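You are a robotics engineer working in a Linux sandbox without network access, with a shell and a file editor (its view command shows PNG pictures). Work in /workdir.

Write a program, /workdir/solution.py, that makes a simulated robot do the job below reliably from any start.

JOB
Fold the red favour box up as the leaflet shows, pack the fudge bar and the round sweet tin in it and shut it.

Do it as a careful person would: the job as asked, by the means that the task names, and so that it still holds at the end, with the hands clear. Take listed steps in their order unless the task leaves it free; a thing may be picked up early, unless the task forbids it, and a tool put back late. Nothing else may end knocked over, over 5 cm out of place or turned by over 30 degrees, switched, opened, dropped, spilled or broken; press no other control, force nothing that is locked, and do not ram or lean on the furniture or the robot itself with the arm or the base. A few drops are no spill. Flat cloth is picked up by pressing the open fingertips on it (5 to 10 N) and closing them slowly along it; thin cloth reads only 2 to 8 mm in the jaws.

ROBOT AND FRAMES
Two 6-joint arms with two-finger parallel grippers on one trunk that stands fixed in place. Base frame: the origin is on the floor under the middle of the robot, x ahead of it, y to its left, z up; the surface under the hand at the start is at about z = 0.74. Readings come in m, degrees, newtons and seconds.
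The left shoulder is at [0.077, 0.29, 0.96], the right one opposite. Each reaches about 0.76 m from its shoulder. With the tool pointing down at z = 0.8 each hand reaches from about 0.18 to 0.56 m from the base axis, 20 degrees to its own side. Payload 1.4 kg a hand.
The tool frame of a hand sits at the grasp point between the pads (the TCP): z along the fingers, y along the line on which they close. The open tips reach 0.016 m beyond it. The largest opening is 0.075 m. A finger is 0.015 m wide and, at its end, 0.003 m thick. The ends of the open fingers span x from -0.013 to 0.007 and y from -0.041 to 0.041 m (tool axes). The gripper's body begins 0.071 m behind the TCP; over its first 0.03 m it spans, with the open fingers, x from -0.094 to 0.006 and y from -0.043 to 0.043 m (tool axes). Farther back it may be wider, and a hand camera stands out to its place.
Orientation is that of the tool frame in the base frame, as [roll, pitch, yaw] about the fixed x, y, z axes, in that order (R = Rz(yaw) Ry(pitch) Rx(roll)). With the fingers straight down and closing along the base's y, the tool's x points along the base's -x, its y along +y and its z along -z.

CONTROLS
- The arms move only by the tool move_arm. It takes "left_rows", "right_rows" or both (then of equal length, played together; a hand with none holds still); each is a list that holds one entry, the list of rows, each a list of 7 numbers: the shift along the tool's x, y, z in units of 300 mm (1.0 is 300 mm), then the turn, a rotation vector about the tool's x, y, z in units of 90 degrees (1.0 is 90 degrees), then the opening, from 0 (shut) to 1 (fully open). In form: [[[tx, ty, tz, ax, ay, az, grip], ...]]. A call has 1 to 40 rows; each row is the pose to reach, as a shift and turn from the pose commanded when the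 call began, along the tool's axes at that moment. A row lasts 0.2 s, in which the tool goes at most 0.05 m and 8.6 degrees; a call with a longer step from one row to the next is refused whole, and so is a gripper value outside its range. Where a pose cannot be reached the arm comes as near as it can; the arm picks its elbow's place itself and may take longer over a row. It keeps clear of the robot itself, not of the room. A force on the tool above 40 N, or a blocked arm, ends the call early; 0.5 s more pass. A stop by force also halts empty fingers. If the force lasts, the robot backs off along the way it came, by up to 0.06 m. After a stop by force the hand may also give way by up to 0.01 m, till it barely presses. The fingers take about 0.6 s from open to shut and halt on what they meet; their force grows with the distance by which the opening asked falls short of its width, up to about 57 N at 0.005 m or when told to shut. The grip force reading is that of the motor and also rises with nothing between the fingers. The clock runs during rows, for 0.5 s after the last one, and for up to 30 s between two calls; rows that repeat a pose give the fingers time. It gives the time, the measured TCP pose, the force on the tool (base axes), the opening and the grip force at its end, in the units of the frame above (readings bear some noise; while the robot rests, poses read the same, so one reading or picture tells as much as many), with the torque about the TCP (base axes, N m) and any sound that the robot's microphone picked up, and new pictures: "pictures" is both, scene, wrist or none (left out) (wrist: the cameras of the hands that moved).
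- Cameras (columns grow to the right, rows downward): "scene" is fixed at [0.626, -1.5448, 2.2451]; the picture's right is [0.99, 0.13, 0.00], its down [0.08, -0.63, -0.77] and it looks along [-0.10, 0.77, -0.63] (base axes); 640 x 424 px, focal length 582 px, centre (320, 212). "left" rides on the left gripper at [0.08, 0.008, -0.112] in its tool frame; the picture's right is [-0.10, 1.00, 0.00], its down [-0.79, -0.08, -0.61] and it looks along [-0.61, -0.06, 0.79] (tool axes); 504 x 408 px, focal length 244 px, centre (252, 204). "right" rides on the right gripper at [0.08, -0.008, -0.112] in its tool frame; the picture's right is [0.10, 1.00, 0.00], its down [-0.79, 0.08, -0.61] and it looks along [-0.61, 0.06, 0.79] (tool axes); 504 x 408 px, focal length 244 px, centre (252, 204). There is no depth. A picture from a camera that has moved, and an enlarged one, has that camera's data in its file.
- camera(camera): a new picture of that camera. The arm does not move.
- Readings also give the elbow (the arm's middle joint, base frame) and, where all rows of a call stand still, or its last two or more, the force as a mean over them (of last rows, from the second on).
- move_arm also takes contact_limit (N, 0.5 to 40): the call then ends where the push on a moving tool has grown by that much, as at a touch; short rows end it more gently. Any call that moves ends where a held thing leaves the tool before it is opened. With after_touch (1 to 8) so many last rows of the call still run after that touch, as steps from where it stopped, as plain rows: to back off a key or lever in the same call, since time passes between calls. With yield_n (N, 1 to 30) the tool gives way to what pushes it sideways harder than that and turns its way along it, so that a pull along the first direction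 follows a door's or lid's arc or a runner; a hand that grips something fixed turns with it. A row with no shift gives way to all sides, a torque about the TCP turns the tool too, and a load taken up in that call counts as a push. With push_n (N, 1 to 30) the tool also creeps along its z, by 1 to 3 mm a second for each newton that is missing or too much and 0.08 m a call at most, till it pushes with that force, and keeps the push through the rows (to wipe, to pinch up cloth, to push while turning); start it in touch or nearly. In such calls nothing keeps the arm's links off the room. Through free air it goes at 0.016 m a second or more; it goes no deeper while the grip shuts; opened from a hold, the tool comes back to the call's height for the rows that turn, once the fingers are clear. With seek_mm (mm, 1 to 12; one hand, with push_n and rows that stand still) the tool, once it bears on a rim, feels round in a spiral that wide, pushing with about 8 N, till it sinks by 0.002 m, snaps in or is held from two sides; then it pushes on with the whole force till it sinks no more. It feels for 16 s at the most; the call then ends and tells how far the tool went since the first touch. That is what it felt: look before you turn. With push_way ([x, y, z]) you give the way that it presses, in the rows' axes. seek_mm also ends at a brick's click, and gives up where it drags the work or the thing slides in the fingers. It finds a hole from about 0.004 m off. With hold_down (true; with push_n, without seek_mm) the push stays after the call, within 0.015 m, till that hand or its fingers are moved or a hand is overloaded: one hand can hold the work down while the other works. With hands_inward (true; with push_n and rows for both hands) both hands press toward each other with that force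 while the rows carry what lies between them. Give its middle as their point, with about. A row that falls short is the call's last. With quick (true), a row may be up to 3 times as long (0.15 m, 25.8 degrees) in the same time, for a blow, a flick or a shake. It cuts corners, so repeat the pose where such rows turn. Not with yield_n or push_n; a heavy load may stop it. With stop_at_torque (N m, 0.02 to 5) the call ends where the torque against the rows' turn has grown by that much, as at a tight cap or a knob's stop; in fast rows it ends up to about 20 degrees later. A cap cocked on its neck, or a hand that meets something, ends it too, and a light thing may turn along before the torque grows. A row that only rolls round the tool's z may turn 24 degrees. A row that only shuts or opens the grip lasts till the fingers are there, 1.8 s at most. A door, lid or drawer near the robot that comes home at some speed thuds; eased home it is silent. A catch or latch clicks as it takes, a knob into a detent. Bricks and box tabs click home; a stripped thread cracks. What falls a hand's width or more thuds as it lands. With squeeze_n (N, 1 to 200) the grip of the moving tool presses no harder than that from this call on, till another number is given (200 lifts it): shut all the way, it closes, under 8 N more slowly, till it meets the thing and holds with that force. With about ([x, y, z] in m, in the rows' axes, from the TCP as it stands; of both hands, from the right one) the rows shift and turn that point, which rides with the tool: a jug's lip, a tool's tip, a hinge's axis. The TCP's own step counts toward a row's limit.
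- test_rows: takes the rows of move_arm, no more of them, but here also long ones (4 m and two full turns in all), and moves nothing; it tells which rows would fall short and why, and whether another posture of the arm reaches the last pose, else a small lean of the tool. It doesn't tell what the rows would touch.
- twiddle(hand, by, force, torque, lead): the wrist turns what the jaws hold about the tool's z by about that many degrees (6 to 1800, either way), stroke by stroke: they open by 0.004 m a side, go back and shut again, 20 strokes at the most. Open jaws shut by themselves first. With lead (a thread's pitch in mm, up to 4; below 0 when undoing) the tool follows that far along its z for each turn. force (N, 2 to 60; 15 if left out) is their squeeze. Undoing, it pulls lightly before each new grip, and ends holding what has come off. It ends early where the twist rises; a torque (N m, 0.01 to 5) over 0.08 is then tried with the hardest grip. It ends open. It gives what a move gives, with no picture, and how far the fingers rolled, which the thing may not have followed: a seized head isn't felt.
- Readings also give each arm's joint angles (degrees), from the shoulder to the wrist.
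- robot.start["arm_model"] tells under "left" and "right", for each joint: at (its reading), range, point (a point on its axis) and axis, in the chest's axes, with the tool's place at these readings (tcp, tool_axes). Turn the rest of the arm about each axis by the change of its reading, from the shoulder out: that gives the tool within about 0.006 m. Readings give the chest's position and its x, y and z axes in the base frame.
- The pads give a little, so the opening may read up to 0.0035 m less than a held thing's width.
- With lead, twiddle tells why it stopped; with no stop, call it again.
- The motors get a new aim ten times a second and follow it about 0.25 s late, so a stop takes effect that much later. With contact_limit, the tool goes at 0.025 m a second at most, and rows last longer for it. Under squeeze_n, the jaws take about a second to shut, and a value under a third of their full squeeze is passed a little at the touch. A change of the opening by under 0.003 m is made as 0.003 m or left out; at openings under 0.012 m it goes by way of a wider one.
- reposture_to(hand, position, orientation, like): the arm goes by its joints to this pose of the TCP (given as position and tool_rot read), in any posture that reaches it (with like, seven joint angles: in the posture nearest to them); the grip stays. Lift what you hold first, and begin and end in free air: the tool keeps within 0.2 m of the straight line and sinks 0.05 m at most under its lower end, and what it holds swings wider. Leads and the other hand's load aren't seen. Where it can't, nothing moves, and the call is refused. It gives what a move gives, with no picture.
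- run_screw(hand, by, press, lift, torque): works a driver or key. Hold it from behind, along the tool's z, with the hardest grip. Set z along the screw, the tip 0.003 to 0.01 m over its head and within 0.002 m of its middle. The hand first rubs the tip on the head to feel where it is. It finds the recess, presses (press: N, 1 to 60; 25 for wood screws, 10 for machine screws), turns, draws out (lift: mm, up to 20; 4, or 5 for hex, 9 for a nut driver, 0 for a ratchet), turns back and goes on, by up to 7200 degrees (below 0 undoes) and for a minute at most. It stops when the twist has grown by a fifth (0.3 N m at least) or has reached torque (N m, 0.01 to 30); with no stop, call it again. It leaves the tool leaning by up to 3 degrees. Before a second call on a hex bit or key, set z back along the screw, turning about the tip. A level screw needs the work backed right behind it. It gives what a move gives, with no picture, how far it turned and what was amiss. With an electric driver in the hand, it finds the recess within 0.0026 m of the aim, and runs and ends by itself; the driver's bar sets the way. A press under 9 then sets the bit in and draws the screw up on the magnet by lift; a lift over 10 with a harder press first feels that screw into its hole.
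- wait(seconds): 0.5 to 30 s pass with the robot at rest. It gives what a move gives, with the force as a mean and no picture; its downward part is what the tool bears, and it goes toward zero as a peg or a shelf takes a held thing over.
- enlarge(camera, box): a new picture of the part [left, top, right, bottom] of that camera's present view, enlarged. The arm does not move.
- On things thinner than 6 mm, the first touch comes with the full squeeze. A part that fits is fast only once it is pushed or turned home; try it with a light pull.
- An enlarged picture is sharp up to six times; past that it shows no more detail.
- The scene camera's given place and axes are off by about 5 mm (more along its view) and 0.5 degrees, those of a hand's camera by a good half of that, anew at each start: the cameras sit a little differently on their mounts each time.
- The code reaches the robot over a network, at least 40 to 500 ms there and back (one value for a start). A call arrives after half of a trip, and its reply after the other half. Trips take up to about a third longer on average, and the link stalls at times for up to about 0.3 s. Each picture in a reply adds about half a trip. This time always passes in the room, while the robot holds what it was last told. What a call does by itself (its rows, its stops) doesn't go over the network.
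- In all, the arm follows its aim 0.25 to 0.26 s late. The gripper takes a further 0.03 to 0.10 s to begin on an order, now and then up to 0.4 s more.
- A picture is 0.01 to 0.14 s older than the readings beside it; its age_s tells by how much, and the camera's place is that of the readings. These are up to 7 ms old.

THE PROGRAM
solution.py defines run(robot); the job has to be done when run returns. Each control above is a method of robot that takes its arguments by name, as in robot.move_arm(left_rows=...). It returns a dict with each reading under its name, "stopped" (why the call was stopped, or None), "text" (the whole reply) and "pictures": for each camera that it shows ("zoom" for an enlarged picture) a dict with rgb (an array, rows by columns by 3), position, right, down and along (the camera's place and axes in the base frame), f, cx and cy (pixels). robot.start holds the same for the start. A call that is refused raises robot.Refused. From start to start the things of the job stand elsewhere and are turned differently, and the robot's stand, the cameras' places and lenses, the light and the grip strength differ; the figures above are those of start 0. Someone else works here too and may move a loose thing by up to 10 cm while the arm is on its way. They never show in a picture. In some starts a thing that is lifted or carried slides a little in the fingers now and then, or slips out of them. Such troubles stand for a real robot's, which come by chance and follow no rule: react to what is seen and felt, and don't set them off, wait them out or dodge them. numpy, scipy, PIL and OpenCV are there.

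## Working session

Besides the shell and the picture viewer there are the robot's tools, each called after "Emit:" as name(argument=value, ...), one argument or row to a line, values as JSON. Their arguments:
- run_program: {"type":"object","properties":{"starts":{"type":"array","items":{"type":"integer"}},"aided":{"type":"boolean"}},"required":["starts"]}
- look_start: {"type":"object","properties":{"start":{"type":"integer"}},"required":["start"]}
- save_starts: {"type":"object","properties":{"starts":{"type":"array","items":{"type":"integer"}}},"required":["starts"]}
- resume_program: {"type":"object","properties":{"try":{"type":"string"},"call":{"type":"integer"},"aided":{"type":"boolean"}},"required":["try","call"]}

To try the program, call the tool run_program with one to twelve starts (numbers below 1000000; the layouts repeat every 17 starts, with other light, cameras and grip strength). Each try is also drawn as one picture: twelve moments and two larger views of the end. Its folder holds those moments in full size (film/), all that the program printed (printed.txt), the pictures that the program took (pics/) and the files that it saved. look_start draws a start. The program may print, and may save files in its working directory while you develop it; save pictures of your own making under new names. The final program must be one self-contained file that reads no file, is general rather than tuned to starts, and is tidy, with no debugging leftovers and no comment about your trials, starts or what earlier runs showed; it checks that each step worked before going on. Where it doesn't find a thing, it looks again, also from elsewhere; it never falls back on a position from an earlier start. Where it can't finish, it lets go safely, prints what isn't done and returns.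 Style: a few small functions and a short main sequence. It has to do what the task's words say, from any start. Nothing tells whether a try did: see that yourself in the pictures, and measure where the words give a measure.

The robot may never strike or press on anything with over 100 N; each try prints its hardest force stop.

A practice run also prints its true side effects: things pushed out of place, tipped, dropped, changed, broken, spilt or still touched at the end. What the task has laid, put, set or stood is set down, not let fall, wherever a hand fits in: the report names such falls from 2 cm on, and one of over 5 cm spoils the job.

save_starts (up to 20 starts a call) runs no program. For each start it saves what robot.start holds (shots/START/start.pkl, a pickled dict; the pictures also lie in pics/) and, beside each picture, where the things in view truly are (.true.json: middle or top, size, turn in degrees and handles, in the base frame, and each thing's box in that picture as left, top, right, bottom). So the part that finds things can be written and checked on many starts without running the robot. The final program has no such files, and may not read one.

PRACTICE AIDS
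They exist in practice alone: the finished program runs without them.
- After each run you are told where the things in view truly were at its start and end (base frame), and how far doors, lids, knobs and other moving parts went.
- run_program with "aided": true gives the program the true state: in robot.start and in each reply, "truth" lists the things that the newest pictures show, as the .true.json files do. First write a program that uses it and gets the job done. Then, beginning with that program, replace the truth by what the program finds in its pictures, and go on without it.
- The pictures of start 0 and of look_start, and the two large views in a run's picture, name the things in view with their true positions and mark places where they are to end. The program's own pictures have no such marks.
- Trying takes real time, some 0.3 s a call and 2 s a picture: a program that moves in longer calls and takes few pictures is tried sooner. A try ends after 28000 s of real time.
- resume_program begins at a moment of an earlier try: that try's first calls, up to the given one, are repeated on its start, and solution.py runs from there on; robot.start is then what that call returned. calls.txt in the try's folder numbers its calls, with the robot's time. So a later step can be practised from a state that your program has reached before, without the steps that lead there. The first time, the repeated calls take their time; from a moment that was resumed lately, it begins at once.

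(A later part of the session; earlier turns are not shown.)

```bash
cd /workdir/dev; cat src/c_motion.py; cat exp.py
```

```text
# ---------------------------------------------------------------- moving the arms

STIFFNESS = np.array([400, 400, 400, 22, 15, 15])
SLACK = np.array([0.05, 0.25, 0.2, 0.5, 0.55, 0.5])
JOINT_MARGIN = np.array([20, 20, 32, 20, 35, 15])
IMPOSSIBLE = 1e4
ATTITUDES = np.array([spin(Z, side) @ spin(Y, 180 - tilt) @ spin(Z, roll + side) for tilt in range(0, 100, 12)
                      for side in np.arange(0, 360, 360 / max(1, round(30 * sin(tilt)))) for roll in range(0, 360, 20)])


class Step(NamedTuple):
    """A pose for the tool, or several to choose from, with the force that a point of the tool is to exert there."""

    pose: np.ndarray
    jaws: float = 0
    force: np.ndarray = np.zeros(3)
    point: np.ndarray = TIP * Z
    panels: dict = None
    touching: bool = False
    holding: bool = False


def tips_at(place, attitudes=ATTITUDES):
    """Tool poses that have the fingertips' middle at this place."""
    return pose(place) @ attitudes @ pose(-TIP * Z)


def closing_along(axis, tolerance=0):
    """The attitudes in which the jaws close along this axis."""
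    if tolerance:
        return ATTITUDES[abs(ATTITUDES[:, :3, 1] @ axis) > cos(tolerance)]
    along = np.cross(axis, Z + 0.01 * X)
    return np.concatenate([hand_at((0, 0, 0), along, np.cross(way, along), (0, 0, 0)) @ spin(Y, np.arange(0, 360, 4))
                           for way in (axis, -axis)])


def in_short_steps(start, goals):
    """These poses and jaw widths, with more put in where one row could not go so far."""
    steps = []
    for T, width in goals:
        parts = 1 + int(max(norm((T - start)[:3, 3]) / 0.048, norm(turn_of(inv(start) @ T)) / 8.3))
        steps += [(blend(start, T, (i + 1) / parts), width) for i in range(parts)]
        start = T
    return steps


def distance_to_panel(name, poses, points):
    """How far these points are from a panel at one pose, or at any of several."""
    points = apply(inv(poses).reshape(-1, 4, 4), points)
    return np.hypot(beside(name, points).clip(0), points[..., 2]).min(0) - CARD / 2


class Arm:
    """One arm. It takes true tool poses and allows for its errors, its joints' friction and their softness."""

    def __init__(self, rig, hand):
        self.rig, self.hand = rig, hand
        self.side = 1 if hand == "right" else -1
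        self.jaws, self.has_box, self.load, self.grasp = self.width, False, None, None
        self.restart()

    def restart(self):
        self.command, self.aim = self.reading(), self.joints
        self.slack, self.preload = np.zeros(6), np.zeros(6)

    def synchronise(self):
        """Tell the robot the present pose outright, so that rows count from a known command."""
        self.command = self.reading()
        with suppress(Failed):
            self.rig.call("reposture_to", hand=self.hand, position=self.command[:3, 3].tolist(),
                          orientation=list(self.rig.readings[self.hand + "_tool_rot"]))

    def reading(self):
        readings = self.rig.readings
        turn = Rotation.from_euler("xyz", readings[self.hand + "_tool_rot"], degrees=True)
        return pose(readings[self.hand + "_position"], turn.as_rotvec(degrees=True))

    @property
    def other(self):
        return self.rig.right if self is self.rig.left else self.rig.left

    @property
    def width(self):
        return self.rig.readings[self.hand + "_gripper_width"]

    @property
    def joints(self):
        return joints_for(self.hand, self.reading())

    def links(self, joints):
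        return self.rig.tracker.links(self.hand, joints)

    @property
    def tool(self):
        return self.links(self.joints)[-1]

    @property
    def goal(self):
        return self.links(self.aim)[-1]

    def solve(self, T, rounds=4):
        """The motor angles at which the tool is truly at T."""
        joints = joints_for(self.hand, T)
        for _ in range(rounds):
            offset = inv(self.links(joints)[..., -1, :, :]) @ link_poses(self.hand, joints)[..., -1, :, :]
            joints = joints_for(self.hand, T @ offset)
        return joints

    def move(self, *steps, pace=0.02, **options):
        """Go through these steps in straight lines."""
        rows, before = [], self.goal
        for step in steps:
            start, end = self.solve(np.array([before, step.pose]))
            preload = np.degrees(joint_torques(link_poses(self.hand, end), apply(step.pose, step.point), step.force) / STIFFNESS)
            way = max(norm((step.pose - before)[:3, 3]), 0.003 * abs(end - start).max())
            for share in np.linspace(0, 1, 2 + int(way / pace))[1:]:
                rows.append((self.solve(blend(before, step.pose, share)), self.preload + share * (preload - self.preload),
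                             self.jaws + share * (step.jaws - self.jaws)))
            before, self.preload, self.jaws = step.pose, preload, step.jaws
        self.follow(rows, **options)

    def grip_lightly(self, step, force):
        """Close the jaws with this force, and wait till they have come to rest."""
        self.move(step, squeeze_n=force)
        for _ in range(8):
            before = self.width
            self.move(step, step)
            if before - self.width < 0.001:
                break

    def trim(self):
        """Make up for what the joints fell short of their aim."""
        miss = self.aim - self.joints
        self.preload = self.preload + miss
        self.slack = np.clip(self.slack + 2 * miss, -SLACK, SLACK)
        self.follow([(self.aim, self.preload, self.jaws)])

    def follow(self, rows, **options):
        """Run rows of joint angles, joint preload and jaw width."""
        steps = []
        for joints, preload, width in rows:
            self.slack, self.aim = np.clip(self.slack + 4 * (joints - self.aim), -SLACK, SLACK), joints
            steps.append((pose_in_range(self.hand, joints + self.slack + preload), width))
        while steps:
            steps = in_short_steps(self.command, steps)
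            rows = [np.r_[D[:3, 3] / 0.3, turn_of(D) / 90, np.clip(width / JAWS, 0, 1)].tolist()
                    for T, width in steps[:40] for D in [inv(self.command) @ T]]
            reply = self.rig.call("move_arm", **{self.hand + "_rows": [rows]}, **options)
            lost = re.search(r"row (\d+).*left the tool", reply["text"])
            short = re.search(r"row (\d+).*short by ([\d.]+) m", reply["text"])
            if short:
                self.synchronise()
            elif reply["stopped"]:
                self.command, self.other.command = self.reading(), self.other.reading()
            if self.load and (lost or abs(self.width - SIZES[self.load][1]) > 0.007):
                self.lose_load()
            if lost:
                self.other.follow([(self.other.aim, self.other.preload, self.other.jaws)])
                steps = steps[min(int(lost[1]), len(steps) - 1):]
            elif short and float(short[2]) < 0.03:
                steps = steps[int(short[1]):]
            elif short or reply["stopped"]:
                self.restart()
                raise Failed(f"the {self.hand} hand was stopped on its way")
            else:
                self.command, steps = steps[len(rows) - 1][0], steps[len(rows):]

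    def lose_load(self):
        name, self.load = self.load, None
        self.restart()
        self.rig.room.things[name] = pose((*self.tool[:2, 3], TABLE + SIZES[name][2]))
        raise Failed(f"the {name} is not in the hand")

    def gaps(self, links, width, panels):
        """How far each ball of this arm is from the card, and from the other arm and the room."""
        big = BALL_RADIUS > 0.005
        others = hull(self.other.links(self.other.joints), self.other.width)[big]
        balls = hull(links, self.width if self.load else width).reshape(-1, 3)
        card = [distance_to_panel(name, T, balls) for name, T in (panels or self.rig.panels()).items()]
        berth = np.resize(0.03 - BALL_MARGIN, len(balls))
        hard = [(cdist(balls, others) - (BALL_RADIUS + BALL_BERTH)[big]).min(1) - np.resize(BALL_BERTH, len(balls)),
                balls[:, 2] - TABLE, self.rig.room.gap(balls, berth) - berth]
        return np.reshape([np.min(card, 0), np.min(hard, 0)], (2, -1, len(BALL_RADIUS))) - BALL_RADIUS

    def strain(self, step):
        """The joint angles for each pose of a step, and its costs: in the joints, near card and near hard things."""
        poses = (pose(-0.003 * unit(step.force) * (not step.holding)) @ step.pose).reshape(-1, 4, 4)
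        joints = joints_for(self.hand, poses)
        links = link_poses(self.hand, joints)
        give = np.degrees(joint_torques(links, apply(poses, step.point), step.force) / STIFFNESS)
        motors = self.solve(poses, 1) + give
        play = (np.minimum(motors - LOWEST, HIGHEST - motors) / JOINT_MARGIN).min(1)
        costs = np.zeros((3, len(joints)))
        costs[0] = np.where(play > 0, 60 * (1 - play).clip(0)**4 + (give**2).sum(1) / 30, IMPOSSIBLE)
        gaps = self.gaps(links[play > 0], max(step.jaws, CARD), step.panels)
        costs[1, play > 0] = 600 * (gaps[0].min(1) < -0.0025)
        gaps[0] += step.touching * abs(BALL_SIDE) * BALL_MARGIN
        costs[1:, play > 0] += [[30], [300]] * ((BALL_MARGIN - gaps) / (BALL_MARGIN + 0.002)).max(2).clip(0)**4
        return joints, costs

    def plan(self, *steps, limit=IMPOSSIBLE):
        """These steps with one pose of each, chosen so that the arm is at ease all the way and turns little."""
        total, before, trail = np.zeros(1), self.aim[None], []
        for step in steps:
            joints, costs = self.strain(step)
            good = np.flatnonzero(costs.sum(0) < IMPOSSIBLE)
            turn = cdist(joints[good], before, "sqeuclidean") / (25 if trail else 150)**2
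            ways = total + turn + turn**2 / 2
            if step.holding and trail:
                ways[good[:, None] != trail[-1][1]] = np.inf
            total, before = ways.min(1) + costs.sum(0)[good], joints[good]
            if not (total < limit).any():
                raise Failed(f"the {self.hand} hand cannot reach its work")
            trail.append((step, good, ways.argmin(1)))
        best, chosen = total.argmin(), []
        for step, good, source in reversed(trail):
            chosen.insert(0, step._replace(pose=step.pose.reshape(-1, 4, 4)[good[best]]))
            best = source[best]
        return chosen

    def clearance(self, joints, width):
        """How far each ball, swollen at the fingertips by a load, is from anything at each of these motor angles."""
        return self.gaps(self.links(joints), width, None).min(0) - 0.025 * bool(self.load) * (BALL_RADIUS < 0.003)

    def sweep_of(self, joints, turns):
        """How far the fastest part of the arm goes for these turns of its joints."""
        a, b = (hull(link_poses(self.hand, joints + share * turns), 0) for share in (0, 0.01))
        return 100 * norm(b - a, axis=-1).max(-1)

    def line(self, a, b, spacing):
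        return np.linspace(a, b, 2 + int(self.sweep_of((a + b) / 2, b - a) / spacing))[1:]

    def escape(self, joints, width):
        """Small steps that lead from these motor angles away from everything near."""
        way, turn = [joints], np.zeros(6)
        while len(way) < 16:
            turns = turn + RANDOM.normal(0, (0.3, 0.5, 0.7, 1.2, 1.2, 2), (80, 6))
            turns *= 0.008 / self.sweep_of(way[-1], turns)[:, None]
            options = np.r_[way[-1:], np.clip(way[-1] + turns, LOWEST, HIGHEST)]
            room = self.clearance(options, width)
            best = np.exp(-room / 0.006).sum(1).argmin()
            if best == 0 or room[0].min() > 0.03:
                break
            turn = options[best] - way[-1]
            way.append(options[best])
        return way

    def route(self, a, b, width):
        """A short way through free air between two sets of motor angles."""
        least = min(0.025, self.clearance(np.array([a, b]), width).min() - 0.003)

        def near(joints):
            shift = RANDOM.normal((0, 0, 0.06), 0.07)
            return np.clip(joints_for(self.hand, pose(shift) @ link_poses(self.hand, joints)[-1]), LOWEST, HIGHEST)

        def through(stops, spacing):
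            return np.concatenate([self.line(*ends, spacing) for ends in zip([a, *stops], [*stops, b])])

        for count in (1, 60, 600):
            ways = [[]] + [[near(a + RANDOM.random(6) * (b - a))] for _ in range(count)]
            ways += [[near(a), near(b)] for _ in range(count)]
            for stops in sorted(ways[:1] if count == 1 else ways, key=lambda stops: len(through(stops, 0.02))):
                if all(self.clearance(through(stops, spacing), width).min() > least for spacing in (0.08, 0.015)):
                    return through(stops, 0.022)
        raise Failed(f"there is no free way for the {self.hand} hand")

    def travel(self, step):
        """Go to a step's pose through free air."""
        end = self.solve(step.pose).clip(LOWEST, HIGHEST)
        if norm((self.links(end)[-1] - step.pose)[:3, 3]) > 0.012:
            raise Failed(f"the {self.hand} hand cannot reach its place")
        room = self.clearance(np.r_[[self.aim], self.line(self.aim, end, 0.01)], max(self.jaws, step.jaws))
        direct = (room > np.minimum(room[0], room[-1]).clip(0.008, 0.028) - 0.003).all()
        leave, arrive = ([self.aim], [end]) if direct else (self.escape(self.aim, self.jaws), self.escape(end, step.jaws))
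        narrow = min(self.jaws, step.jaws)
        legs = ((leave[::-2][::-1], self.jaws), ([leave[-1], *self.route(leave[-1], arrive[-1], narrow)], narrow),
                ([*arrive[::-2], end], step.jaws))
        self.jaws, self.preload = step.jaws, np.zeros(6)
        self.follow([(joints, self.preload, width) for way, width in legs for joints in way])

    def begin(self, *steps):
        """Plan these steps, travel to the first and return the others."""
        first, *others = self.plan(*steps)
        self.travel(first)
        return others


def stages(rig):
    L,R=rig.arms
    S=dict(sur=(survey,rig),front=(fold_front_wall,rig),back=(fold_back_wall,rig),ears=(fold_all_ears,rig),sr=(fold_side,R),sl=(fold_side,L),wl=(fold_wing,L),wr=(fold_wing,R),tuck=(fold_tuck,rig),toD=(carry,R,SHUT_ZONE),p1=(pack,R),p2=(pack,R),shut=(shut_lid,rig),end=(clear_hands,rig))
    K=list(S)
    for name in (K[K.index(TODO[0].split('-')[0]):K.index(TODO[0].split('-')[1])+1] if '-' in TODO[0] else TODO):
        step=S.get(name) or (globals()['st_'+name],rig)
        attempt(rig,*step) if RETRY and name not in ONCE else step[0](*step[1:])
        mark(rig,name)
RETRY=0;ONCE=()
def st_lock(rig):
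    clear_hands(rig);s=rig.robot
    for h in FOOT: s.d.eq_active[s.m.equality(h).id]=1
    s.set_angles({'wall':90,'ear':90})
    for a in rig.arms: rig.known|=flap(a,90,90,90)|{"front wall": 90, "back wall": 90}
    rig.look()
def st_w88(rig):
    rig.robot.set_angles({'wing':86});rig.expect({'left lid wing':88,'right lid wing':88});rig.look()
```

```bash
cd /workdir/dev; python3 go.py real 0 sur-end set="RETRY=1;ONCE=('sr','sl','shut')"; python3 -c "import ast;ast.parse(open('/workdir/solution.py').read())"
```

```text
(no output)
```

Emit:
run_program(
  starts=[12,8,3,14],
  aided=true,
)

```text
start 12: the program ran to its end; ended at 319 s after 203 calls; force stops 0; side effects: none; picture: runs/066_start12/film.png
truly, at the start (base frame, m): red favour box middle [0.444, 0.228, 0.741], turned -76.0 degrees; fudge bar middle [0.495, -0.188, 0.758], turned 148.0 degrees; red favour box inside top [0.447, 0.229, 0.743], turned -76.0 degrees; round sweet tin middle [0.434, -0.274, 0.759], turned 144.0 degrees; shredded paper tuft middle [0.378, -0.616, 0.983], turned -60.0 degrees; left small pail handle middle [0.397, -0.658, 0.929], turned to -0.0 degrees (shut 0.0, open 266.0); small tin pail middle [0.362, -0.678, 0.925], turned -60.0 degrees; red favour box front wall middle [0.348, 0.204, 0.741], turned to 0.0 degrees (shut 90.0, open 0.0); shredded paper tuft middle [0.424, -0.695, 0.983], turned -60.0 degrees; red favour box right front ear middle [0.381, 0.073, 0.741], turned to -0.0 degrees (shut 90.0, open 0.0); red favour box left front ear middle [0.316, 0.335, 0.741], turned to -0.0 degrees (shut 90.0, open 0.0); red favour box right outer wall middle [0.477, 0.091, 0.741], turned to 0.0 degrees (shut 90.0, open 0.0); water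 jug middle [-0.02, -0.57, 0.865], turned 90.0 degrees; red favour box right wall top middle [0.486, 0.056, 0.741], turned to 0.0 degrees (shut 90.0, open 0.0); red favour box left outer wall middle [0.41, 0.365, 0.741], turned to 0.0 degrees (shut 90.0, open 0.0); sweets parts board middle [0.466, -0.229, 0.744], turned 144.0 degrees
truly, at the end (base frame, m): red favour box middle [0.311, 0.249, 0.792], turned -62.0 degrees; fudge bar middle [0.495, -0.188, 0.758], turned 148.0 degrees; red favour box inside top [0.314, 0.25, 0.79], turned -62.0 degrees; round sweet tin middle [0.434, -0.274, 0.759], turned 144.0 degrees; red favour box left front ear middle [0.223, 0.354, 0.869], turned to -0.6 degrees (shut 90.0, open 0.0); red favour box left outer wall middle [0.245, 0.373, 0.792], turned to -2.6 degrees (shut 90.0, open 0.0); red favour box front wall middle [0.286, 0.235, 0.868], turned to 73.7 degrees (shut 90.0, open 0.0); red favour box left wall top middle [0.227, 0.404, 0.791], turned to -0.4 degrees (shut 90.0, open 0.0); red favour box left inner wall middle [0.21, 0.435, 0.79], turned to -0.0 degrees (shut 90.0, open 0.0); red favour box left back ear middle [0.316, 0.404, 0.744], turned to -0.5 degrees (shut 90.0, open 0.0); red favour box right front ear middle [0.348, 0.115, 0.867], turned to -0.8 degrees (shut 90.0, open 0.0); red favour box left lid wing middle [0.411, 0.438, 0.744], turned to -0.1 degrees (shut 90.0, open 0.0); red favour box right inner wall middle [0.41, 0.061, 0.792], turned to 0.4 degrees (shut 90.0, open 0.0); red favour box back wall middle [0.38, 0.285, 0.743], turned to 48.1 degrees (shut 90.0, open 0.0); red favour box right wall top middle [0.393, 0.092, 0.791], turned to 0.6 degrees (shut 90.0, open 0.0); red favour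 box lid middle [0.466, 0.33, 0.743], turned to -1.1 degrees (shut 90.0, open 0.0)
truly, parts that move: left small pail handle turns from 0 (shut) to 266 (open) degrees: -0 at the start, -0 to -0 on the way, -0 at the end; red favour box front wall turns from 90 (shut) to 0 (open) degrees: 0 at the start, 0 to 135.9 on the way, 73.7 at the end; red favour box right front ear turns from 90 (shut) to 0 (open) degrees: -0 at the start, -2 to -0 on the way, -0.8 at the end; red favour box left front ear turns from 90 (shut) to 0 (open) degrees: -0 at the start, -2 to -0 on the way, -0.6 at the end; red favour box right outer wall turns from 90 (shut) to 0 (open) degrees: 0 at the start, -0.1 to 1.9 on the way, 0.8 at the end; red favour box right wall top turns from 90 (shut) to 0 (open) degrees: 0 at the start, -0.1 to 0.6 on the way, 0.6 at the end; red favour box left outer wall turns from 90 (shut) to 0 (open) degrees: 0 at the start, -2.6 to 0.3 on the way, -2.6 at the end; red favour box left inner wall turns from 90 (shut) to 0 (open) degrees: 0 at the start, 0 to 0 on the way, -0 at the end

start 8: the program ran to its end; ended at 1042 s after 592 calls; force stops 0; side effects: none; picture: runs/066_start8/film.png
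truly, at the start (base frame, m): red favour box middle [0.314, 0.193, 0.741], turned -7.0 degrees; fudge bar middle [0.491, -0.024, 0.758], turned -115.0 degrees; red favour box inside top [0.314, 0.197, 0.743], turned -7.0 degrees; round sweet tin middle [0.583, -0.074, 0.759], turned -119.0 degrees; red favour box back wall middle [0.325, 0.291, 0.741], turned to -0.0 degrees (shut 90.0, open 0.0); red favour box front wall middle [0.302, 0.095, 0.741], turned to 0.0 degrees (shut 90.0, open 0.0); red favour box right outer wall middle [0.454, 0.176, 0.741], turned to 0.0 degrees (shut 90.0, open 0.0); red favour box right back ear middle [0.459, 0.274, 0.741], turned to 0.0 degrees (shut 90.0, open 0.0); red favour box right wall top middle [0.49, 0.172, 0.741], turned to 0.0 degrees (shut 90.0, open 0.0); red favour box right front ear middle [0.436, 0.08, 0.741], turned to -0.0 degrees (shut 90.0, open 0.0); red favour box left outer wall middle [0.174, 0.209, 0.741], turned to 0.0 degrees (shut 90.0, open 0.0); red favour box left back ear middle [0.191, 0.305, 0.741], turned to 0.0 degrees (shut 90.0, open 0.0); red favour box lid middle [0.337, 0.388, 0.741], turned to 0.0 degrees (shut 90.0, open 0.0); red favour box right inner wall middle [0.525, 0.168, 0.741], turned to 0.0 degrees (shut 90.0, open 0.0); red favour box left front ear middle [0.168, 0.111, 0.741], turned to -0.0 degrees (shut 90.0, open 0.0); water jug middle [0.46, -0.629, 0.865], turned 135.0 degrees
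truly, at the end (base frame, m): red favour box left wall top middle [0.296, 0.22, 0.806], turned to 92.6 degrees (shut 90.0, open 0.0); red favour box left lid wing middle [0.3, 0.214, 0.78], turned to 89.1 degrees (shut 90.0, open 0.0); red favour box left outer wall middle [0.293, 0.223, 0.774], turned to 89.6 degrees (shut 90.0, open 0.0); red favour box left inner wall middle [0.298, 0.217, 0.774], turned to 86.8 degrees (shut 90.0, open 0.0); red favour box lid middle [0.363, 0.14, 0.804], turned to 90.9 degrees (shut 90.0, open 0.0); red favour box back wall middle [0.414, 0.182, 0.774], turned to 91.2 degrees (shut 90.0, open 0.0); red favour box right wall top middle [0.431, 0.059, 0.806], turned to 91.6 degrees (shut 90.0, open 0.0); red favour box right lid wing middle [0.425, 0.065, 0.78], turned to 89.1 degrees (shut 90.0, open 0.0); red favour box right outer wall middle [0.433, 0.056, 0.774], turned to 89.6 degrees (shut 90.0, open 0.0); red favour box front wall middle [0.312, 0.097, 0.774], turned to 89.2 degrees (shut 90.0, open 0.0); red favour box right inner wall middle [0.428, 0.062, 0.774], turned to 87.8 degrees (shut 90.0, open 0.0); red favour box tuck flap middle [0.314, 0.099, 0.773], turned to 88.8 degrees (shut 90.0, open 0.0); sweets parts board middle [0.544, -0.058, 0.744], turned -117.0 degrees; leaflet middle [0.614, 0.572, 0.873], turned -51.0 degrees
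truly, parts that move: red favour box back wall turns from 90 (shut) to 0 (open) degrees: -0 at the start, -0 to 121.2 on the way, 91.2 at the end; red favour box front wall turns from 90 (shut) to 0 (open) degrees: 0 at the start, 0 to 136.1 on the way, 89.2 at the end; red favour box right outer wall turns from 90 (shut) to 0 (open) degrees: 0 at the start, -0.1 to 90.4 on the way, 89.6 at the end; red favour box right back ear turns from 90 (shut) to 0 (open) degrees: 0 at the start, 0 to 125.8 on the way, 89.6 at the end; red favour box right wall top turns from 90 (shut) to 0 (open) degrees: 0 at the start, 0 to 95.5 on the way, 91.6 at the end; red favour box right front ear turns from 90 (shut) to 0 (open) degrees: -0 at the start, -2.2 to 90.1 on the way, 89.6 at the end; red favour box left outer wall turns from 90 (shut) to 0 (open) degrees: 0 at the start, 0 to 90.2 on the way, 89.6 at the end; red favour box left back ear turns from 90 (shut) to 0 (open) degrees: 0 at the start, -9.2 to 89.8 on the way, 89.6 at the end

start 3: the program ran to its end; ended at 292 s after 180 calls; force stops 0; side effects: none; picture: runs/066_start3/film.png
truly, at the start (base frame, m): red favour box middle [0.285, -0.061, 0.741], turned -72.0 degrees; fudge bar middle [0.325, -0.537, 0.758], turned -53.0 degrees; red favour box inside top [0.289, -0.059, 0.743], turned -72.0 degrees; round sweet tin middle [0.414, -0.48, 0.759], turned -57.0 degrees; red favour box left outer wall middle [0.242, 0.074, 0.741], turned to 0.0 degrees (shut 90.0, open 0.0); red favour box front wall middle [0.191, -0.091, 0.741], turned to 0.0 degrees (shut 90.0, open 0.0); sweets parts board middle [0.367, -0.51, 0.744], turned -57.0 degrees; red favour box back wall middle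 [0.379, -0.03, 0.741], turned to -0.0 degrees (shut 90.0, open 0.0); red favour box left wall top middle [0.231, 0.108, 0.741], turned to 0.0 degrees (shut 90.0, open 0.0); red favour box left front ear middle [0.151, 0.038, 0.741], turned to -0.0 degrees (shut 90.0, open 0.0); red favour box left back ear middle [0.336, 0.098, 0.741], turned to 0.0 degrees (shut 90.0, open 0.0); red favour box left inner wall middle [0.22, 0.141, 0.741], turned to 0.0 degrees (shut 90.0, open 0.0); red favour box right inner wall middle [0.35, -0.262, 0.741], turned to 0.0 degrees (shut 90.0, open 0.0); red favour box right outer wall middle [0.329, -0.195, 0.741], turned to 0.0 degrees (shut 90.0, open 0.0); red favour box lid middle [0.472, 0.0, 0.741], turned to 0.0 degrees (shut 90.0, open 0.0); red favour box right wall top middle [0.34, -0.229, 0.741], turned to 0.0 degrees (shut 90.0, open 0.0)
truly, at the end (base frame, m): red favour box middle [0.348, 0.051, 0.741], turned -87.0 degrees; fudge bar middle [0.325, -0.537, 0.758], turned -53.0 degrees; red favour box inside top [0.352, 0.051, 0.743], turned -87.0 degrees; round sweet tin middle [0.414, -0.48, 0.759], turned -57.0 degrees; red favour box left front ear middle [0.267, 0.181, 0.772], turned to -1.3 degrees (shut 90.0, open 0.0); red favour box left lid wing middle [0.47, 0.18, 0.857], turned to 0.2 degrees (shut 90.0, open 0.0); red favour box left wall top middle [0.338, 0.227, 0.742], turned to -0.0 degrees (shut 90.0, open 0.0); red favour box left inner wall middle [0.336, 0.263, 0.742], turned to -0.0 degrees (shut 90.0, open 0.0); red favour box left outer wall middle [0.34, 0.192, 0.742], turned to 0.2 degrees (shut 90.0, open 0.0); red favour box right front ear middle [0.283, -0.088, 0.772], turned to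 -1.3 degrees (shut 90.0, open 0.0); red favour box right inner wall middle [0.361, -0.161, 0.742], turned to -0.0 degrees (shut 90.0, open 0.0); red favour box left back ear middle [0.422, 0.19, 0.769], turned to -1.4 degrees (shut 90.0, open 0.0); red favour box right wall top middle [0.359, -0.126, 0.742], turned to 0.6 degrees (shut 90.0, open 0.0); red favour box front wall middle [0.276, 0.047, 0.773], turned to 78.5 degrees (shut 90.0, open 0.0); red favour box right lid wing middle [0.484, -0.063, 0.857], turned to 0.5 degrees (shut 90.0, open 0.0); red favour box right outer wall middle [0.357, -0.09, 0.741], turned to -0.0 degrees (shut 90.0, open 0.0)
truly, parts that move: red favour box left outer wall turns from 90 (shut) to 0 (open) degrees: 0 at the start, 0 to 0.4 on the way, 0.2 at the end; red favour box front wall turns from 90 (shut) to 0 (open) degrees: 0 at the start, 0 to 135.7 on the way, 78.5 at the end; red favour box back wall turns from 90 (shut) to 0 (open) degrees: -0 at the start, -0.1 to 121.6 on the way, 61.2 at the end; red favour box left wall top turns from 90 (shut) to 0 (open) degrees: 0 at the start, 0 to 0 on the way, -0 at the end; red favour box left front ear turns from 90 (shut) to 0 (open) degrees: -0 at the start, -1.8 to 0.1 on the way, -1.3 at the end; red favour box left back ear turns from 90 (shut) to 0 (open) degrees: 0 at the start, -5.5 to 0.2 on the way, -1.4 at the end; red favour box left inner wall turns from 90 (shut) to 0 (open) degrees: 0 at the start, 0 to 0 on the way, -0 at the end; red favour box right inner wall turns from 90 (shut) to 0 (open) degrees: 0 at the start, 0 to 0 on the way, -0 at the end

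start 14: the program ran to its end; ended at 436 s after 236 calls; force stops 3, the hardest at 40 N; side effects: none; picture: runs/066_start14/film.png
truly, at the start (base frame, m): red favour box middle [0.358, 0.186, 0.741], turned -72.0 degrees; fudge bar middle [0.646, -0.065, 0.758], turned -151.0 degrees; red favour box inside top [0.362, 0.187, 0.743], turned -72.0 degrees; round sweet tin middle [0.691, -0.16, 0.759], turned -155.0 degrees; red favour box front wall middle [0.264, 0.155, 0.741], turned to 0.0 degrees (shut 90.0, open 0.0); red favour box left outer wall middle [0.314, 0.32, 0.741], turned to 0.0 degrees (shut 90.0, open 0.0); red favour box left front ear middle [0.223, 0.284, 0.741], turned to -0.0 degrees (shut 90.0, open 0.0); red favour box back wall middle [0.452, 0.216, 0.741], turned to -0.0 degrees (shut 90.0, open 0.0); red favour box left wall top middle [0.303, 0.354, 0.741], turned to 0.0 degrees (shut 90.0, open 0.0); red favour box left back ear middle [0.409, 0.344, 0.741], turned to 0.0 degrees (shut 90.0, open 0.0); red favour box left inner wall middle [0.292, 0.387, 0.741], turned to 0.0 degrees (shut 90.0, open 0.0); red favour box right outer wall middle [0.402, 0.052, 0.741], turned to 0.0 degrees (shut 90.0, open 0.0); red favour box right front ear middle [0.307, 0.027, 0.741], turned to -0.0 degrees (shut 90.0, open 0.0); red favour box right back ear middle [0.493, 0.088, 0.741], turned to 0.0 degrees (shut 90.0, open 0.0); red favour box right wall top middle [0.413, 0.017, 0.741], turned to 0.0 degrees (shut 90.0, open 0.0); red favour box lid middle [0.545, 0.247, 0.741], turned to 0.0 degrees (shut 90.0, open 0.0)
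truly, at the end (base frame, m): red favour box middle [0.401, 0.181, 0.791], turned -83.0 degrees; fudge bar middle [0.646, -0.065, 0.758], turned -151.0 degrees; red favour box inside top [0.405, 0.181, 0.789], turned -83.0 degrees; round sweet tin middle [0.691, -0.16, 0.759], turned -155.0 degrees; red favour box left front ear middle [0.355, 0.311, 0.867], turned to -1.3 degrees (shut 90.0, open 0.0); red favour box left inner wall middle [0.375, 0.391, 0.792], turned to 0.6 degrees (shut 90.0, open 0.0); red favour box left wall top middle [0.379, 0.356, 0.792], turned to 0.6 degrees (shut 90.0, open 0.0); red favour box left outer wall middle [0.383, 0.321, 0.791], turned to 0.7 degrees (shut 90.0, open 0.0); red favour box right front ear middle [0.389, 0.043, 0.867], turned to -1.1 degrees (shut 90.0, open 0.0); red favour box front wall middle [0.373, 0.177, 0.868], turned to 73.8 degrees (shut 90.0, open 0.0); red favour box right inner wall middle [0.428, -0.03, 0.791], turned to -0.3 degrees (shut 90.0, open 0.0); red favour box right wall top middle [0.424, 0.005, 0.791], turned to -0.0 degrees (shut 90.0, open 0.0); red favour box right outer wall middle [0.419, 0.041, 0.791], turned to 0.1 degrees (shut 90.0, open 0.0); red favour box left back ear middle [0.459, 0.324, 0.742], turned to 0.1 degrees (shut 90.0, open 0.0); red favour box back wall middle [0.478, 0.191, 0.742], turned to 48.5 degrees (shut 90.0, open 0.0); red favour box right back ear middle [0.494, 0.057, 0.743], turned to 0.3 degrees (shut 90.0, open 0.0)
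truly, parts that move: red favour box front wall turns from 90 (shut) to 0 (open) degrees: 0 at the start, 0 to 136 on the way, 73.8 at the end; red favour box left outer wall turns from 90 (shut) to 0 (open) degrees: 0 at the start, 0 to 0.7 on the way, 0.7 at the end; red favour box left front ear turns from 90 (shut) to 0 (open) degrees: -0 at the start, -2.1 to -0 on the way, -1.3 at the end; red favour box back wall turns from 90 (shut) to 0 (open) degrees: -0 at the start, -0.1 to 123.1 on the way, 48.5 at the end; red favour box left wall top turns from 90 (shut) to 0 (open) degrees: 0 at the start, -0.1 to 0.6 on the way, 0.6 at the end; red favour box left back ear turns from 90 (shut) to 0 (open) degrees: 0 at the start, 0 to 0.2 on the way, 0.1 at the end; red favour box left inner wall turns from 90 (shut) to 0 (open) degrees: 0 at the start, 0 to 0.6 on the way, 0.6 at the end; red favour box right outer wall turns from 90 (shut) to 0 (open) degrees: 0 at the start, -0.1 to 1.9 on the way, 0.1 at the end
```

```bash
cd /workdir/dev; X='.+' W=130 ./logs 066
```

```text
== 066_start12
MARK sur 45 t=75 [444 228 -76]
!NOTE 104 stopped in row 7 (left hand): the held thing left the tool
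!LIMIT left [101.6  47.2  42.9  -2.6  55.4  46.9]
MARK front 129 t=185 [366 187 -86] fw:75
? plan pin l 1:c16
? plan fold_back_wall r 1:c18
MARK back 166 t=266 [363 187 -86] fw:78 bw:61
! 170 look hold 0.17** LOST d 51 -61 -24
Trying again: the box is not to be seen.
! 177 look attempt 0.00** LOST d 51 -61 -24 fw:77/74 bw:60/48
! 181 look hold 0.07** LOST d 51 -61 -24 fw:77/74 bw:60/48
Trying again: the box is not to be seen.
! 188 look attempt 0.00** LOST d 51 -61 -24 fw:77/74 bw:60/48
! 192 look hold 0.08** LOST d 51 -61 -24 fw:77/74 bw:60/48
Trying again: the box is not to be seen.
! 199 look attempt 0.00** LOST d 51 -61 -24 fw:77/74 bw:60/48
! 203 look hold 0.07** LOST d 51 -61 -24 fw:77/74 bw:60/48
! <run_path>.Failed: the box is not to be seen
== 066_start14
MARK sur 45 t=81 [358 186 -72]
!NOTE 69 stopped in row 1 (left hand):  at 40 N 
Trying again: the left hand was stopped on its way.
!NOTE 85 stopped in row 1 (left hand):  at 40 N 
Trying again: the left hand was stopped on its way.
!NOTE 101 stopped in row 1 (left hand):  at 40 N 
Trying again: the left hand was stopped on its way.
!SYNC left 8 -4 6
!NOTE 137 stopped in row 12 (left hand): the held thing left the tool
!LIMIT left [102.   42.7  35.4  -8.4  51.9  47.1]
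!LIMIT left [100.7  48.1  43.1  -1.6  52.9  48.9]
MARK front 162 t=285 [365 172 -87] fw:75
? plan pin l 1:c16
MARK back 199 t=373 [360 167 -88] fw:79 bw:60
! 203 look hold 0.25** LOST d -40 -12 -5 bw:60/48
Trying again: the box is not to be seen.
! 210 look attempt 0.00** LOST d -40 -12 -5 fw:77/74 bw:60/48
! 214 look hold 0.15** LOST d -40 -12 -5 fw:77/74 bw:60/48
Trying again: the box is not to be seen.
! 221 look attempt 0.00** LOST d -40 -12 -5 fw:77/74 bw:60/48
! 225 look hold 0.15** LOST d -40 -12 -5 fw:77/74 bw:60/48
Trying again: the box is not to be seen.
! 232 look attempt 0.00** LOST d -40 -12 -5 fw:77/74 bw:60/48
! 236 look hold 0.10** LOST d -40 -12 -5 fw:77/74 bw:60/48
! <run_path>.Failed: the box is not to be seen
== 066_start3
MARK sur 45 t=74 [285 -61 -72]
!LIMIT left [ 85.   25.2  -6.2 -21.1  44.7  62.3]
!LIMIT left [83.4 35.8 13.6 -9.  45.8 63.9]
MARK front 103 t=155 [340 51 -85] fw:75
? plan hold l 0:h46
? plan pin l 1:c31h45
? plan fold_back_wall r 3:j26
MARK back 155 t=257 [349 51 -87] fw:78 bw:61
!NOTE 156 the left forearm leant on something, up to 29 N
!NOTE 156 stopped in row 24 (left hand): the arm was blocked (forearm on something outside)
!NEAR trunk 68 L6(-85 10 -60)@207 308 930; self 148 L6(-85 10 -60)@207 308 930; any 36 L3(-60 0 74)@270 408 1029;
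Trying again: the left hand was stopped on its way.
!NOTE 158 the left forearm leant on something, up to 48 N
!NOTE 158 stopped in row 5 (left hand): the arm was blocked (forearm on something outside)
!NEAR trunk 68 L6(-85 10 -60)@199 307 935; self 140 L6(-85 10 -60)@199 307 935; any 42 L3(-60 0 74)@257 410 1033;
!NOTE 159 the left forearm leant on something, up to 39 N
!NEAR trunk 109 L1(0 0 150)@175 -265 1076; self 260 L4(0 0 -10)@509 -168 1079; any 99 L1(0 0 150)@175 -265 1076;
!NOTE 160 the left forearm leant on something, up to 12 N
!NEAR trunk 124 L1(0 0 150)@70 -298 1106; self 139 L6(85 4 -120)@220 -348 1053; any 114 L1(0 0 150)@70 -298 1106;
!NOTE 164 the left forearm leant on something, up to 52 N
!NOTE 164 stopped in row 5 (left hand): the arm was blocked (forearm on something outside)
!NEAR trunk 69 L6(-85 10 -60)@195 303 938; self 136 L6(-85 10 -60)@195 303 938; any 42 L3(-60 0 74)@253 408 1034;
Trying again: the left hand was stopped on its way.
!NOTE 165 the left forearm leant on something, up to 11 N
!NEAR trunk 69 L6(-85 10 -60)@195 303 938; self 136 L6(-85 10 -60)@195 303 938; any 42 L3(-60 0 74)@254 408 1034;
!NOTE 166 the left forearm leant on something, up to 54 N
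!NOTE 166 stopped in row 5 (left hand): the arm was blocked (forearm on something outside)
!NEAR trunk 69 L6(-85 10 -60)@194 302 938; self 135 L6(-85 10 -60)@194 302 938; any 42 L3(-60 0 74)@254 408 1034;
!NOTE 167 the left forearm leant on something, up to 9 N
!NEAR trunk 124 L1(0 0 150)@70 -298 1106; self 138 L6(85 4 -120)@219 -347 1053; any 114 L1(0 0 150)@70 -298 1106;
!NOTE 168 the left forearm leant on something, up to 9 N
!NEAR trunk 124 L1(0 0 150)@70 -298 1106; self 139 L6(85 4 -120)@220 -347 1054; any 114 L1(0 0 150)@70 -298 1106;
!NOTE 172 the left forearm leant on something, up to 62 N
!NOTE 172 stopped in row 5 (left hand): the arm was blocked (forearm on something outside)
!NEAR trunk 69 L6(-85 10 -60)@189 302 942; self 130 L6(-85 10 -60)@189 302 942; any 48 L3(-60 0 74)@246 409 1035;
Trying again: the left hand was stopped on its way.
!NOTE 173 the left forearm leant on something, up to 37 N
!NEAR trunk 68 L6(-85 10 -60)@188 299 943; self 129 L6(-85 10 -60)@188 299 943; any 52 L3(-60 0 74)@247 407 1034;
!NOTE 174 the left forearm leant on something, up to 48 N
!NOTE 174 stopped in row 5 (left hand): the arm was blocked (forearm on something outside)
!NEAR trunk 65 L6(-85 10 -60)@185 297 946; self 127 L6(-85 10 -60)@185 297 946; any 45 L3(-60 0 74)@248 408 1033;
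!NOTE 175 the left forearm leant on something, up to 18 N
!NEAR trunk 124 L1(0 0 150)@70 -298 1106; self 139 L6(85 4 -120)@221 -347 1055; any 114 L1(0 0 150)@70 -298 1106;
!NOTE 176 the left forearm leant on something, up to 14 N
!NEAR trunk 124 L1(0 0 150)@70 -298 1106; self 138 L6(85 4 -120)@220 -347 1054; any 114 L1(0 0 150)@70 -298 1106;
!NOTE 180 the left forearm leant on something, up to 48 N
!NOTE 180 stopped in row 5 (left hand): the arm was blocked (forearm on something outside)
!NEAR trunk 65 L6(-85 10 -60)@185 296 947; self 126 L6(-85 10 -60)@185 296 947; any 52 L3(-60 0 74)@247 407 1035;
! <run_path>.Failed: the left hand was stopped on its way
== 066_start8
MARK sur 45 t=73 [314 193 -7]
!LIMIT left [105.2  53.1  33.3  -1.6  57.9  42.2]
MARK front 143 t=212 [335 215 -93] fw:76
? plan pin l 1:c23
MARK back 194 t=308 [347 172 -92] fw:78 bw:60
MARK ears 251 t=428 [358 171 -93] fw:82 bw:44 rfe:86 rbe:87 lfe:85 lbe:82
!NOTE 292 heard: click, click
MARK sr 301 t=532 [355 175 -92] fw:91 bw:91 lfe:83 lbe:85
!NOTE 328 stopped in row 30 (left hand): the held thing left the tool
!NOTE 333 heard: click, click
MARK sl 341 t=610 [358 173 -92] fw:90 bw:89
! 348 look carry 0.71**  d 11 2 -1
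! 358 look twist 0.74  d 4 1 0 llw:46/46
! 366 look sweep 0.69***  d 11 2 -1 llw:89/86
MARK wl 366 t=653 [363 143 -80] fw:90 bw:89 llw:86
MARK wr 401 t=711 [387 180 -88] fw:90 bw:90 rlw:85 llw:86
MARK tuck 411 t=732 [388 180 -88] fw:91 bw:89 tf:50 rlw:81 llw:86
MARK toD 428 t=757 [363 138 -50] fw:91 bw:89 tf:50 rlw:81 llw:86
!NOTE 446 stopped in row 20 (right hand): the held thing left the tool
Trying again: the fudge bar is not in the hand.
! 453 look attempt 0.83  d 0 0 0 tf:50/50 rlw:123/81 llw:85/85
! 457 look pack 0.81  d 0 0 0 rlw:122/81
Trying again: the fudge bar cannot be gripped where it lies.
! 512 sight fudge 0.65 MISSED
! 514 sight fudge 0.74 MISSED
MARK p1 516 t=916 [363 138 -50] fw:91 bw:89 tf:50 rlw:81 llw:85
Trying again: the sweet tin is not in the box.
! 556 sight sweet 1.84 MISSED
MARK p2 558 t=975 [363 138 -50] fw:91 bw:89 tf:50 rlw:81 llw:85
MARK shut 588 t=1033 [363 140 -50] fw:89 bw:91 l:91 tf:89 rlw:89 llw:89
MARK end 592 t=1042 [363 140 -50] fw:89 bw:91 l:91 tf:89 rlw:89 llw:89
```

```bash
cd /workdir/runs; ls 066_start12 | head -30 | tr '\n' ' '; ls 066_start12/film | tr '\n' ' '; grep -A12 "^. 15[6-9]" 066_start12/log.txt | sed -n 1,16p | cut -c1-120; echo; grep -B3 -A2 "NOTE 69" 066_start14/log.txt | cut -c1-120; echo; sed -n '/MARK toD/,/MARK end/p' 066_start8/log.txt | cut -c1-100
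```

```text
calls.txt film film.png log.txt look0005.pkl look0011.pkl look0015.pkl look0019.pkl look0023.pkl look0028.pkl look0032.pkl look0036.pkl look0040.pkl look0050.pkl look0054.pkl look0058.pkl look0062.pkl look0066.pkl look0077.pkl look0081.pkl look0092.pkl look0096.pkl look0110.pkl look0122.pkl look0128.pkl look0133.pkl look0137.pkl look0150.pkl look0159.pkl look0166.pkl 00_0s.png 01_23s.png 02_47s.png 03_73s.png 04_91s.png 05_111s.png 06_132s.png 07_158s.png 08_188s.png 09_229s.png 10_274s.png 11_319s.png + 159 look confirm 0.91  d -1 1 -1 fw:78/78
. 160 back_wall r 66 -100 159 e 2 -1 -7 F 0 1 1 w75.1/0 [363 188 -86] bw:122 l:8 
. 162 back_wall r 118 170 177 e 0 0 -3 F -2 5 -1 w74.9/0 [363 187 -86] bw:61 l:1 
. 163 back_wall l -91 -4 2 e 1 1 3 F -2 -1 6 w0.0/38  
+ 166 look fold_back_wall 0.92  d -1 1 0 bw:60/61
MARK back 166 t=266 [363 187 -86] fw:78 bw:61
! 170 look hold 0.17** LOST d 51 -61 -24
Trying again: the box is not to be seen.
. 171 ear_hands l -203 -52 236 e 1 -1 -2 F -1 1 0 w75.1/0 [311 249 -62 z51 t48] fw:74 low:-3 
. 173 ear_hands r 118 170 178 e 0 0 -1 F -1 0 0 w74.9/0  
! 177 look attempt 0.00** LOST d 51 -61 -24 fw:77/74 bw:60/48
! 181 look hold 0.07** LOST d 51 -61 -24 fw:77/74 bw:60/48
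Trying again: the box is not to be seen.

+ 65 look confirm 0.92  d 0 0 0
. 66 het_front l 57 -69 7 e -3 -2 0 F -1 0 1 w75.0/0  
. 68 het_front l 58 -68 0 e -2 -1 -1 F -2 3 26 w74.5/0  
!NOTE 69 stopped in row 1 (left hand):  at 40 N 
. 69 p_lightly l 58 -69 1 e 0 0 0 F -2 -3 5 w68.0/4 [358 185 -72] 
Trying again: the left hand was stopped on its way.

MARK toD 428 t=757 [363 138 -50] fw:91 bw:89 tf:50 rlw:81 llw:86
. 429 let_go r 90 -65 74 e 2 1 -1 F 0 1 -2 w40.0/0  
+ 433 look pack 0.84  d 0 -1 0
+ 435 sight fudge 1.29 d 1 1 1 0
+ 437 sight fudge 1.27 d 0 -3 1 2
. 438 pick_up r 219 -23 35 e -1 -5 -3 F -1 -1 1 w75.0/0  
. 440 pick_up r 219 -21 12 e -2 -3 -1 F -1 0 1 w75.0/0  
. 442 p_lightly r 221 -17 13 e 0 1 0 F -1 -3 2 w56.9/0  
. 443 p_lightly r 221 -17 13 e 0 1 0 F 0 0 0 w43.8/11  
. 444 p_lightly r 220 -17 13 e 0 1 0 F -1 0 2 w43.9/7  
. 445 pick_up r 220 -18 51 e 0 0 -2 F -1 1 -3 w43.9/6  
!NOTE 446 stopped in row 20 (right hand): the held thing left the tool
Trying again: the fudge bar is not in the hand.
. 447 ear_hands l -196 81 238 e -1 0 0 F 0 0 2 w75.0/0  
. 449 ear_hands r 126 -93 209 e 1 0 0 F -1 2 0 w15.0/0  
! 453 look attempt 0.83  d 0 0 0 tf:50/50 rlw:123/81 llw:85/85
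! 457 look pack 0.81  d 0 0 0 rlw:122/81
+ 459 sight fudge 1.37 d 6 11 -5 0
. 461 aw_nearer r 158 -89 22 e -4 1 4 F -1 -2 4 w0.0/46  
. 462 aw_nearer r 157 -137 62 e 2 2 0 F -1 1 -2 w0.0/46  
+ 464 sight fudge 1.26 d 12 9 -5 1
. 466 aw_nearer r 163 -91 22 e -4 0 5 F -2 -2 6 w0.0/43  
. 467 aw_nearer r 161 -139 62 e 2 1 0 F 1 1 -2 w0.0/44  
+ 469 sight fudge 1.25 d 11 9 -5 1
. 471 aw_nearer r 163 -97 22 e -5 0 5 F 0 -3 7 w0.0/40  
. 472 aw_nearer r 160 -147 62 e 1 1 0 F 0 1 -2 w0.0/41  
+ 474 sight fudge 1.23 d 11 9 -4 0
. 476 aw_nearer r 162 -102 22 e -5 0 4 F -2 -3 6 w0.0/44  
. 477 aw_nearer r 160 -151 62 e 2 1 0 F -1 0 -1 w0.0/44  
+ 479 sight fudge 1.16 d -1 1 1 -3
Trying again: the fudge bar cannot be gripped where it lies.
. 480 ear_hands l -193 84 239 e 0 1 0 F -1 -1 -1 w75.0/0  
. 482 ear_hands r 153 -204 129 e 0 0 0 F -1 0 -1 w74.8/0  
+ 486 look attempt 0.84  d 0 0 0 tf:50/50 rlw:79/81 llw:86/85
+ 490 look pack 0.85  d 0 0 0
+ 492 sight fudge 1.15 d 0 1 1 -1
+ 494 sight fudge 1.46 d -2 -2 1 3
. 495 pick_up r 157 -101 27 e 1 -4 -2 F -1 0 3 w74.8/0  
. 497 pick_up r 155 -89 10 e -1 8 6 F -1 -3 9 w74.7/0  
. 499 p_lightly r 161 -86 10 e 5 11 6 F 0 -1 5 w51.2/1  
. 500 p_lightly r 159 -93 5 e 3 5 1 F 0 -1 3 w44.4/6  
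. 501 p_lightly r 159 -93 5 e 4 4 1 F 0 1 3 w44.4/7  
. 502 pick_up r 159 -94 45 e 3 3 1 F 0 0 -1 w44.2/5  
+ 506 look confirm 0.83  d 0 0 0
. 507 set_down r -34 -4 18 e 2 -6 -4 F 0 0 0 w44.2/6  
. 509 set_down r -35 0 5 e 1 -2 -1 F 1 -5 5 w43.9/4  
. 510 set_down r -36 6 93 e 0 4 2 F 0 0 -2 w58.0/0  
! 512 sight fudge 0.65 MISSED
! 514 sight fudge 0.74 MISSED
+ 516 sight fudge 1.40 d -2 4 -2 -2
MARK p1 516 t=916 [363 138 -50] fw:91 bw:89 tf:50 rlw:81 llw:85
+ 520 look pack 0.81  d 0 1 0
+ 522 sight sweet 2.74 d 1 -1 0
+ 524 sight sweet 2.38 d -4 0 0
. 525 pick_up r 316 28 36 e 0 -3 -2 F 0 0 1 w75.0/0  
. 527 pick_up r 316 27 11 e 1 -4 -2 F -1 -3 1 w75.0/0  
. 529 p_lightly r 317 34 14 e 1 3 2 F 0 -1 1 w60.0/0  
. 530 p_lightly r 316 34 14 e 1 3 2 F -1 -2 1 w52.5/9  
. 531 p_lightly r 317 34 15 e 1 3 2 F 0 -2 1 w52.5/10  
. 532 pick_up r 317 31 51 e 1 1 -2 F 0 0 -2 w52.5/9  
+ 537 look confirm 0.85  d 0 0 0
. 538 set_down r 38 -4 18 e 2 -6 -3 F 0 0 1 w52.5/9  
. 540 set_down r 35 2 8 e -1 0 2 F 1 -5 7 w52.5/9  
. 541 set_down r 35 6 93 e -1 4 2 F 0 -1 -2 w66.5/0  
+ 543 sight sweet 2.10 d 75 24 -3
Trying again: the sweet tin is not in the box.
. 544 ear_hands l -194 79 240 e -1 0 0 F 0 0 -1 w75.0/0  
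. 546 ear_hands r 62 -123 128 e 0 1 0 F -1 -2 0 w74.5/0  
+ 550 look attempt 0.85  d 0 1 0 tf:50/50 rlw:79/81 llw:85/85
+ 554 look pack 0.85  d 0 1 0
! 556 sight sweet 1.84 MISSED
+ 558 sight sweet 2.54 d 3 4 -3
MARK p2 558 t=975 [363 138 -50] fw:91 bw:89 tf:50 rlw:81 llw:85
+ 562 look confirm 0.82  d 0 1 0
. 563 lower_lid r 0 15 210 e 0 2 2 F -1 -3 -1 w0.0/46 [363 140 -50] l:25 rwt:92 riw:88 
+ 566 look lower_lid 0.82  d 1 0 0 l:26/25
+ 570 look confirm 0.66**  d 1 0 0
. 571 shut_lid r 22 -23 174 e 2 2 0 F 1 -4 1 w50.3/0  l:37 tf:63 rlw:87 
+ 575 look confirm 0.80  d 1 1 0 l:39/37 tf:61/62
. 576 brace l 7 81 4 e -3 -1 0 F 1 2 -1 w0.0/46  
. 578 brace l 9 83 -2 e -1 1 0 F -1 0 22 w0.0/46  
. 579 shut_lid r 22 -26 138 e 1 -3 -2 F 1 -7 3 w42.8/2  l:44 tf:100 llw:88 
. 581 shut_lid r 22 -50 61 e 1 7 -4 F -1 4 10 w58.3/0  l:91 tf:89 rlw:89 
. 582 shut_lid r 21 -55 104 e 0 3 -1 F 0 1 -1 w58.3/0  
. 583 shut_lid l 11 104 19 e 2 2 1 F 0 -1 0 w0.0/46  
+ 588 look shut_lid 0.70**  d 1 0 0 l:92/91 tf:90/89
MARK shut 588 t=1033 [363 140 -50] fw:89 bw:91 l:91 tf:89 rlw:89 llw:89
. 589 ear_hands l -198 76 239 e -1 -1 1 F 0 1 0 w75.0/0  
. 591 ear_hands r 173 -230 237 e 0 0 -1 F 0 0 0 w75.0/0  
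MARK end 592 t=1042 [363 140 -50] fw:89 bw:91 l:91 tf:89 rlw:89 llw:89
```

```bash
cd /workdir/dev; cat util.py | head -30; sed -n '165,168p' ../runs/066_start12/calls.txt | cut -c1-200; ./py - <<'EOF'
from PIL import Image
a=Image.open('/workdir/runs/066_start12/film/10_274s.png');b=Image.open('/workdir/runs/066_start3/film/11_292s.png') if 0 else None
import glob
b=Image.open(sorted(glob.glob('/workdir/runs/066_start3/film/*'))[-1]);print(a.size,b.size)
m=Image.new('RGB',(a.width+b.width,a.height));m.paste(a,(0,0));m.paste(b,(a.width,0));m.thumbnail((1400,700));m.save('/workdir/pics/z.png')
EOF
```

```text
import numpy as np, cv2, pickle, json, glob, os
from PIL import Image
def start(s): return pickle.load(open(f'/workdir/shots/{s}/start.pkl','rb'))
def truth(s):
    o={}
    for c in ['scene','left','right']:
        for x in json.load(open(f'/workdir/shots/{s}/pics/000_{c}.true.json'))['things']: o[x['name']]=x
    return o
def loadpic(p):
    d=json.load(open(p.replace('.png','.json')))
    d={k:(np.array(v) if isinstance(v,list) else v) for k,v in d.items()}
    d['rgb']=np.array(Image.open(p).convert('RGB')); return d
def proj(p,X):
    d=np.asarray(X,float)-p['position']; z=d@p['along']
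    return np.stack([p['cx']+p['f']*(d@p['right'])/z,p['cy']+p['f']*(d@p['down'])/z],-1)
def montage(ims,cols,path,scale=1):
    ims=[Image.open(i) if isinstance(i,str) else (Image.fromarray(i) if isinstance(i,np.ndarray) else i) for i in ims]
    w=max(i.width for i in ims);h=max(i.height for i in ims)
    W=Image.new('RGB',(w*cols,h*((len(ims)+cols-1)//cols)))
    for k,i in enumerate(ims): W.paste(i,(w*(k%cols),h*(k//cols)))
    if scale!=1: W=W.resize((int(W.width*scale),int(W.height*scale)),Image.LANCZOS)
    W.save(path)
165 266.7 s camera
166 266.9 s camera
167 273.7 s move_arm
168 273.8 s enlarge
(640, 400) (640, 400)
```

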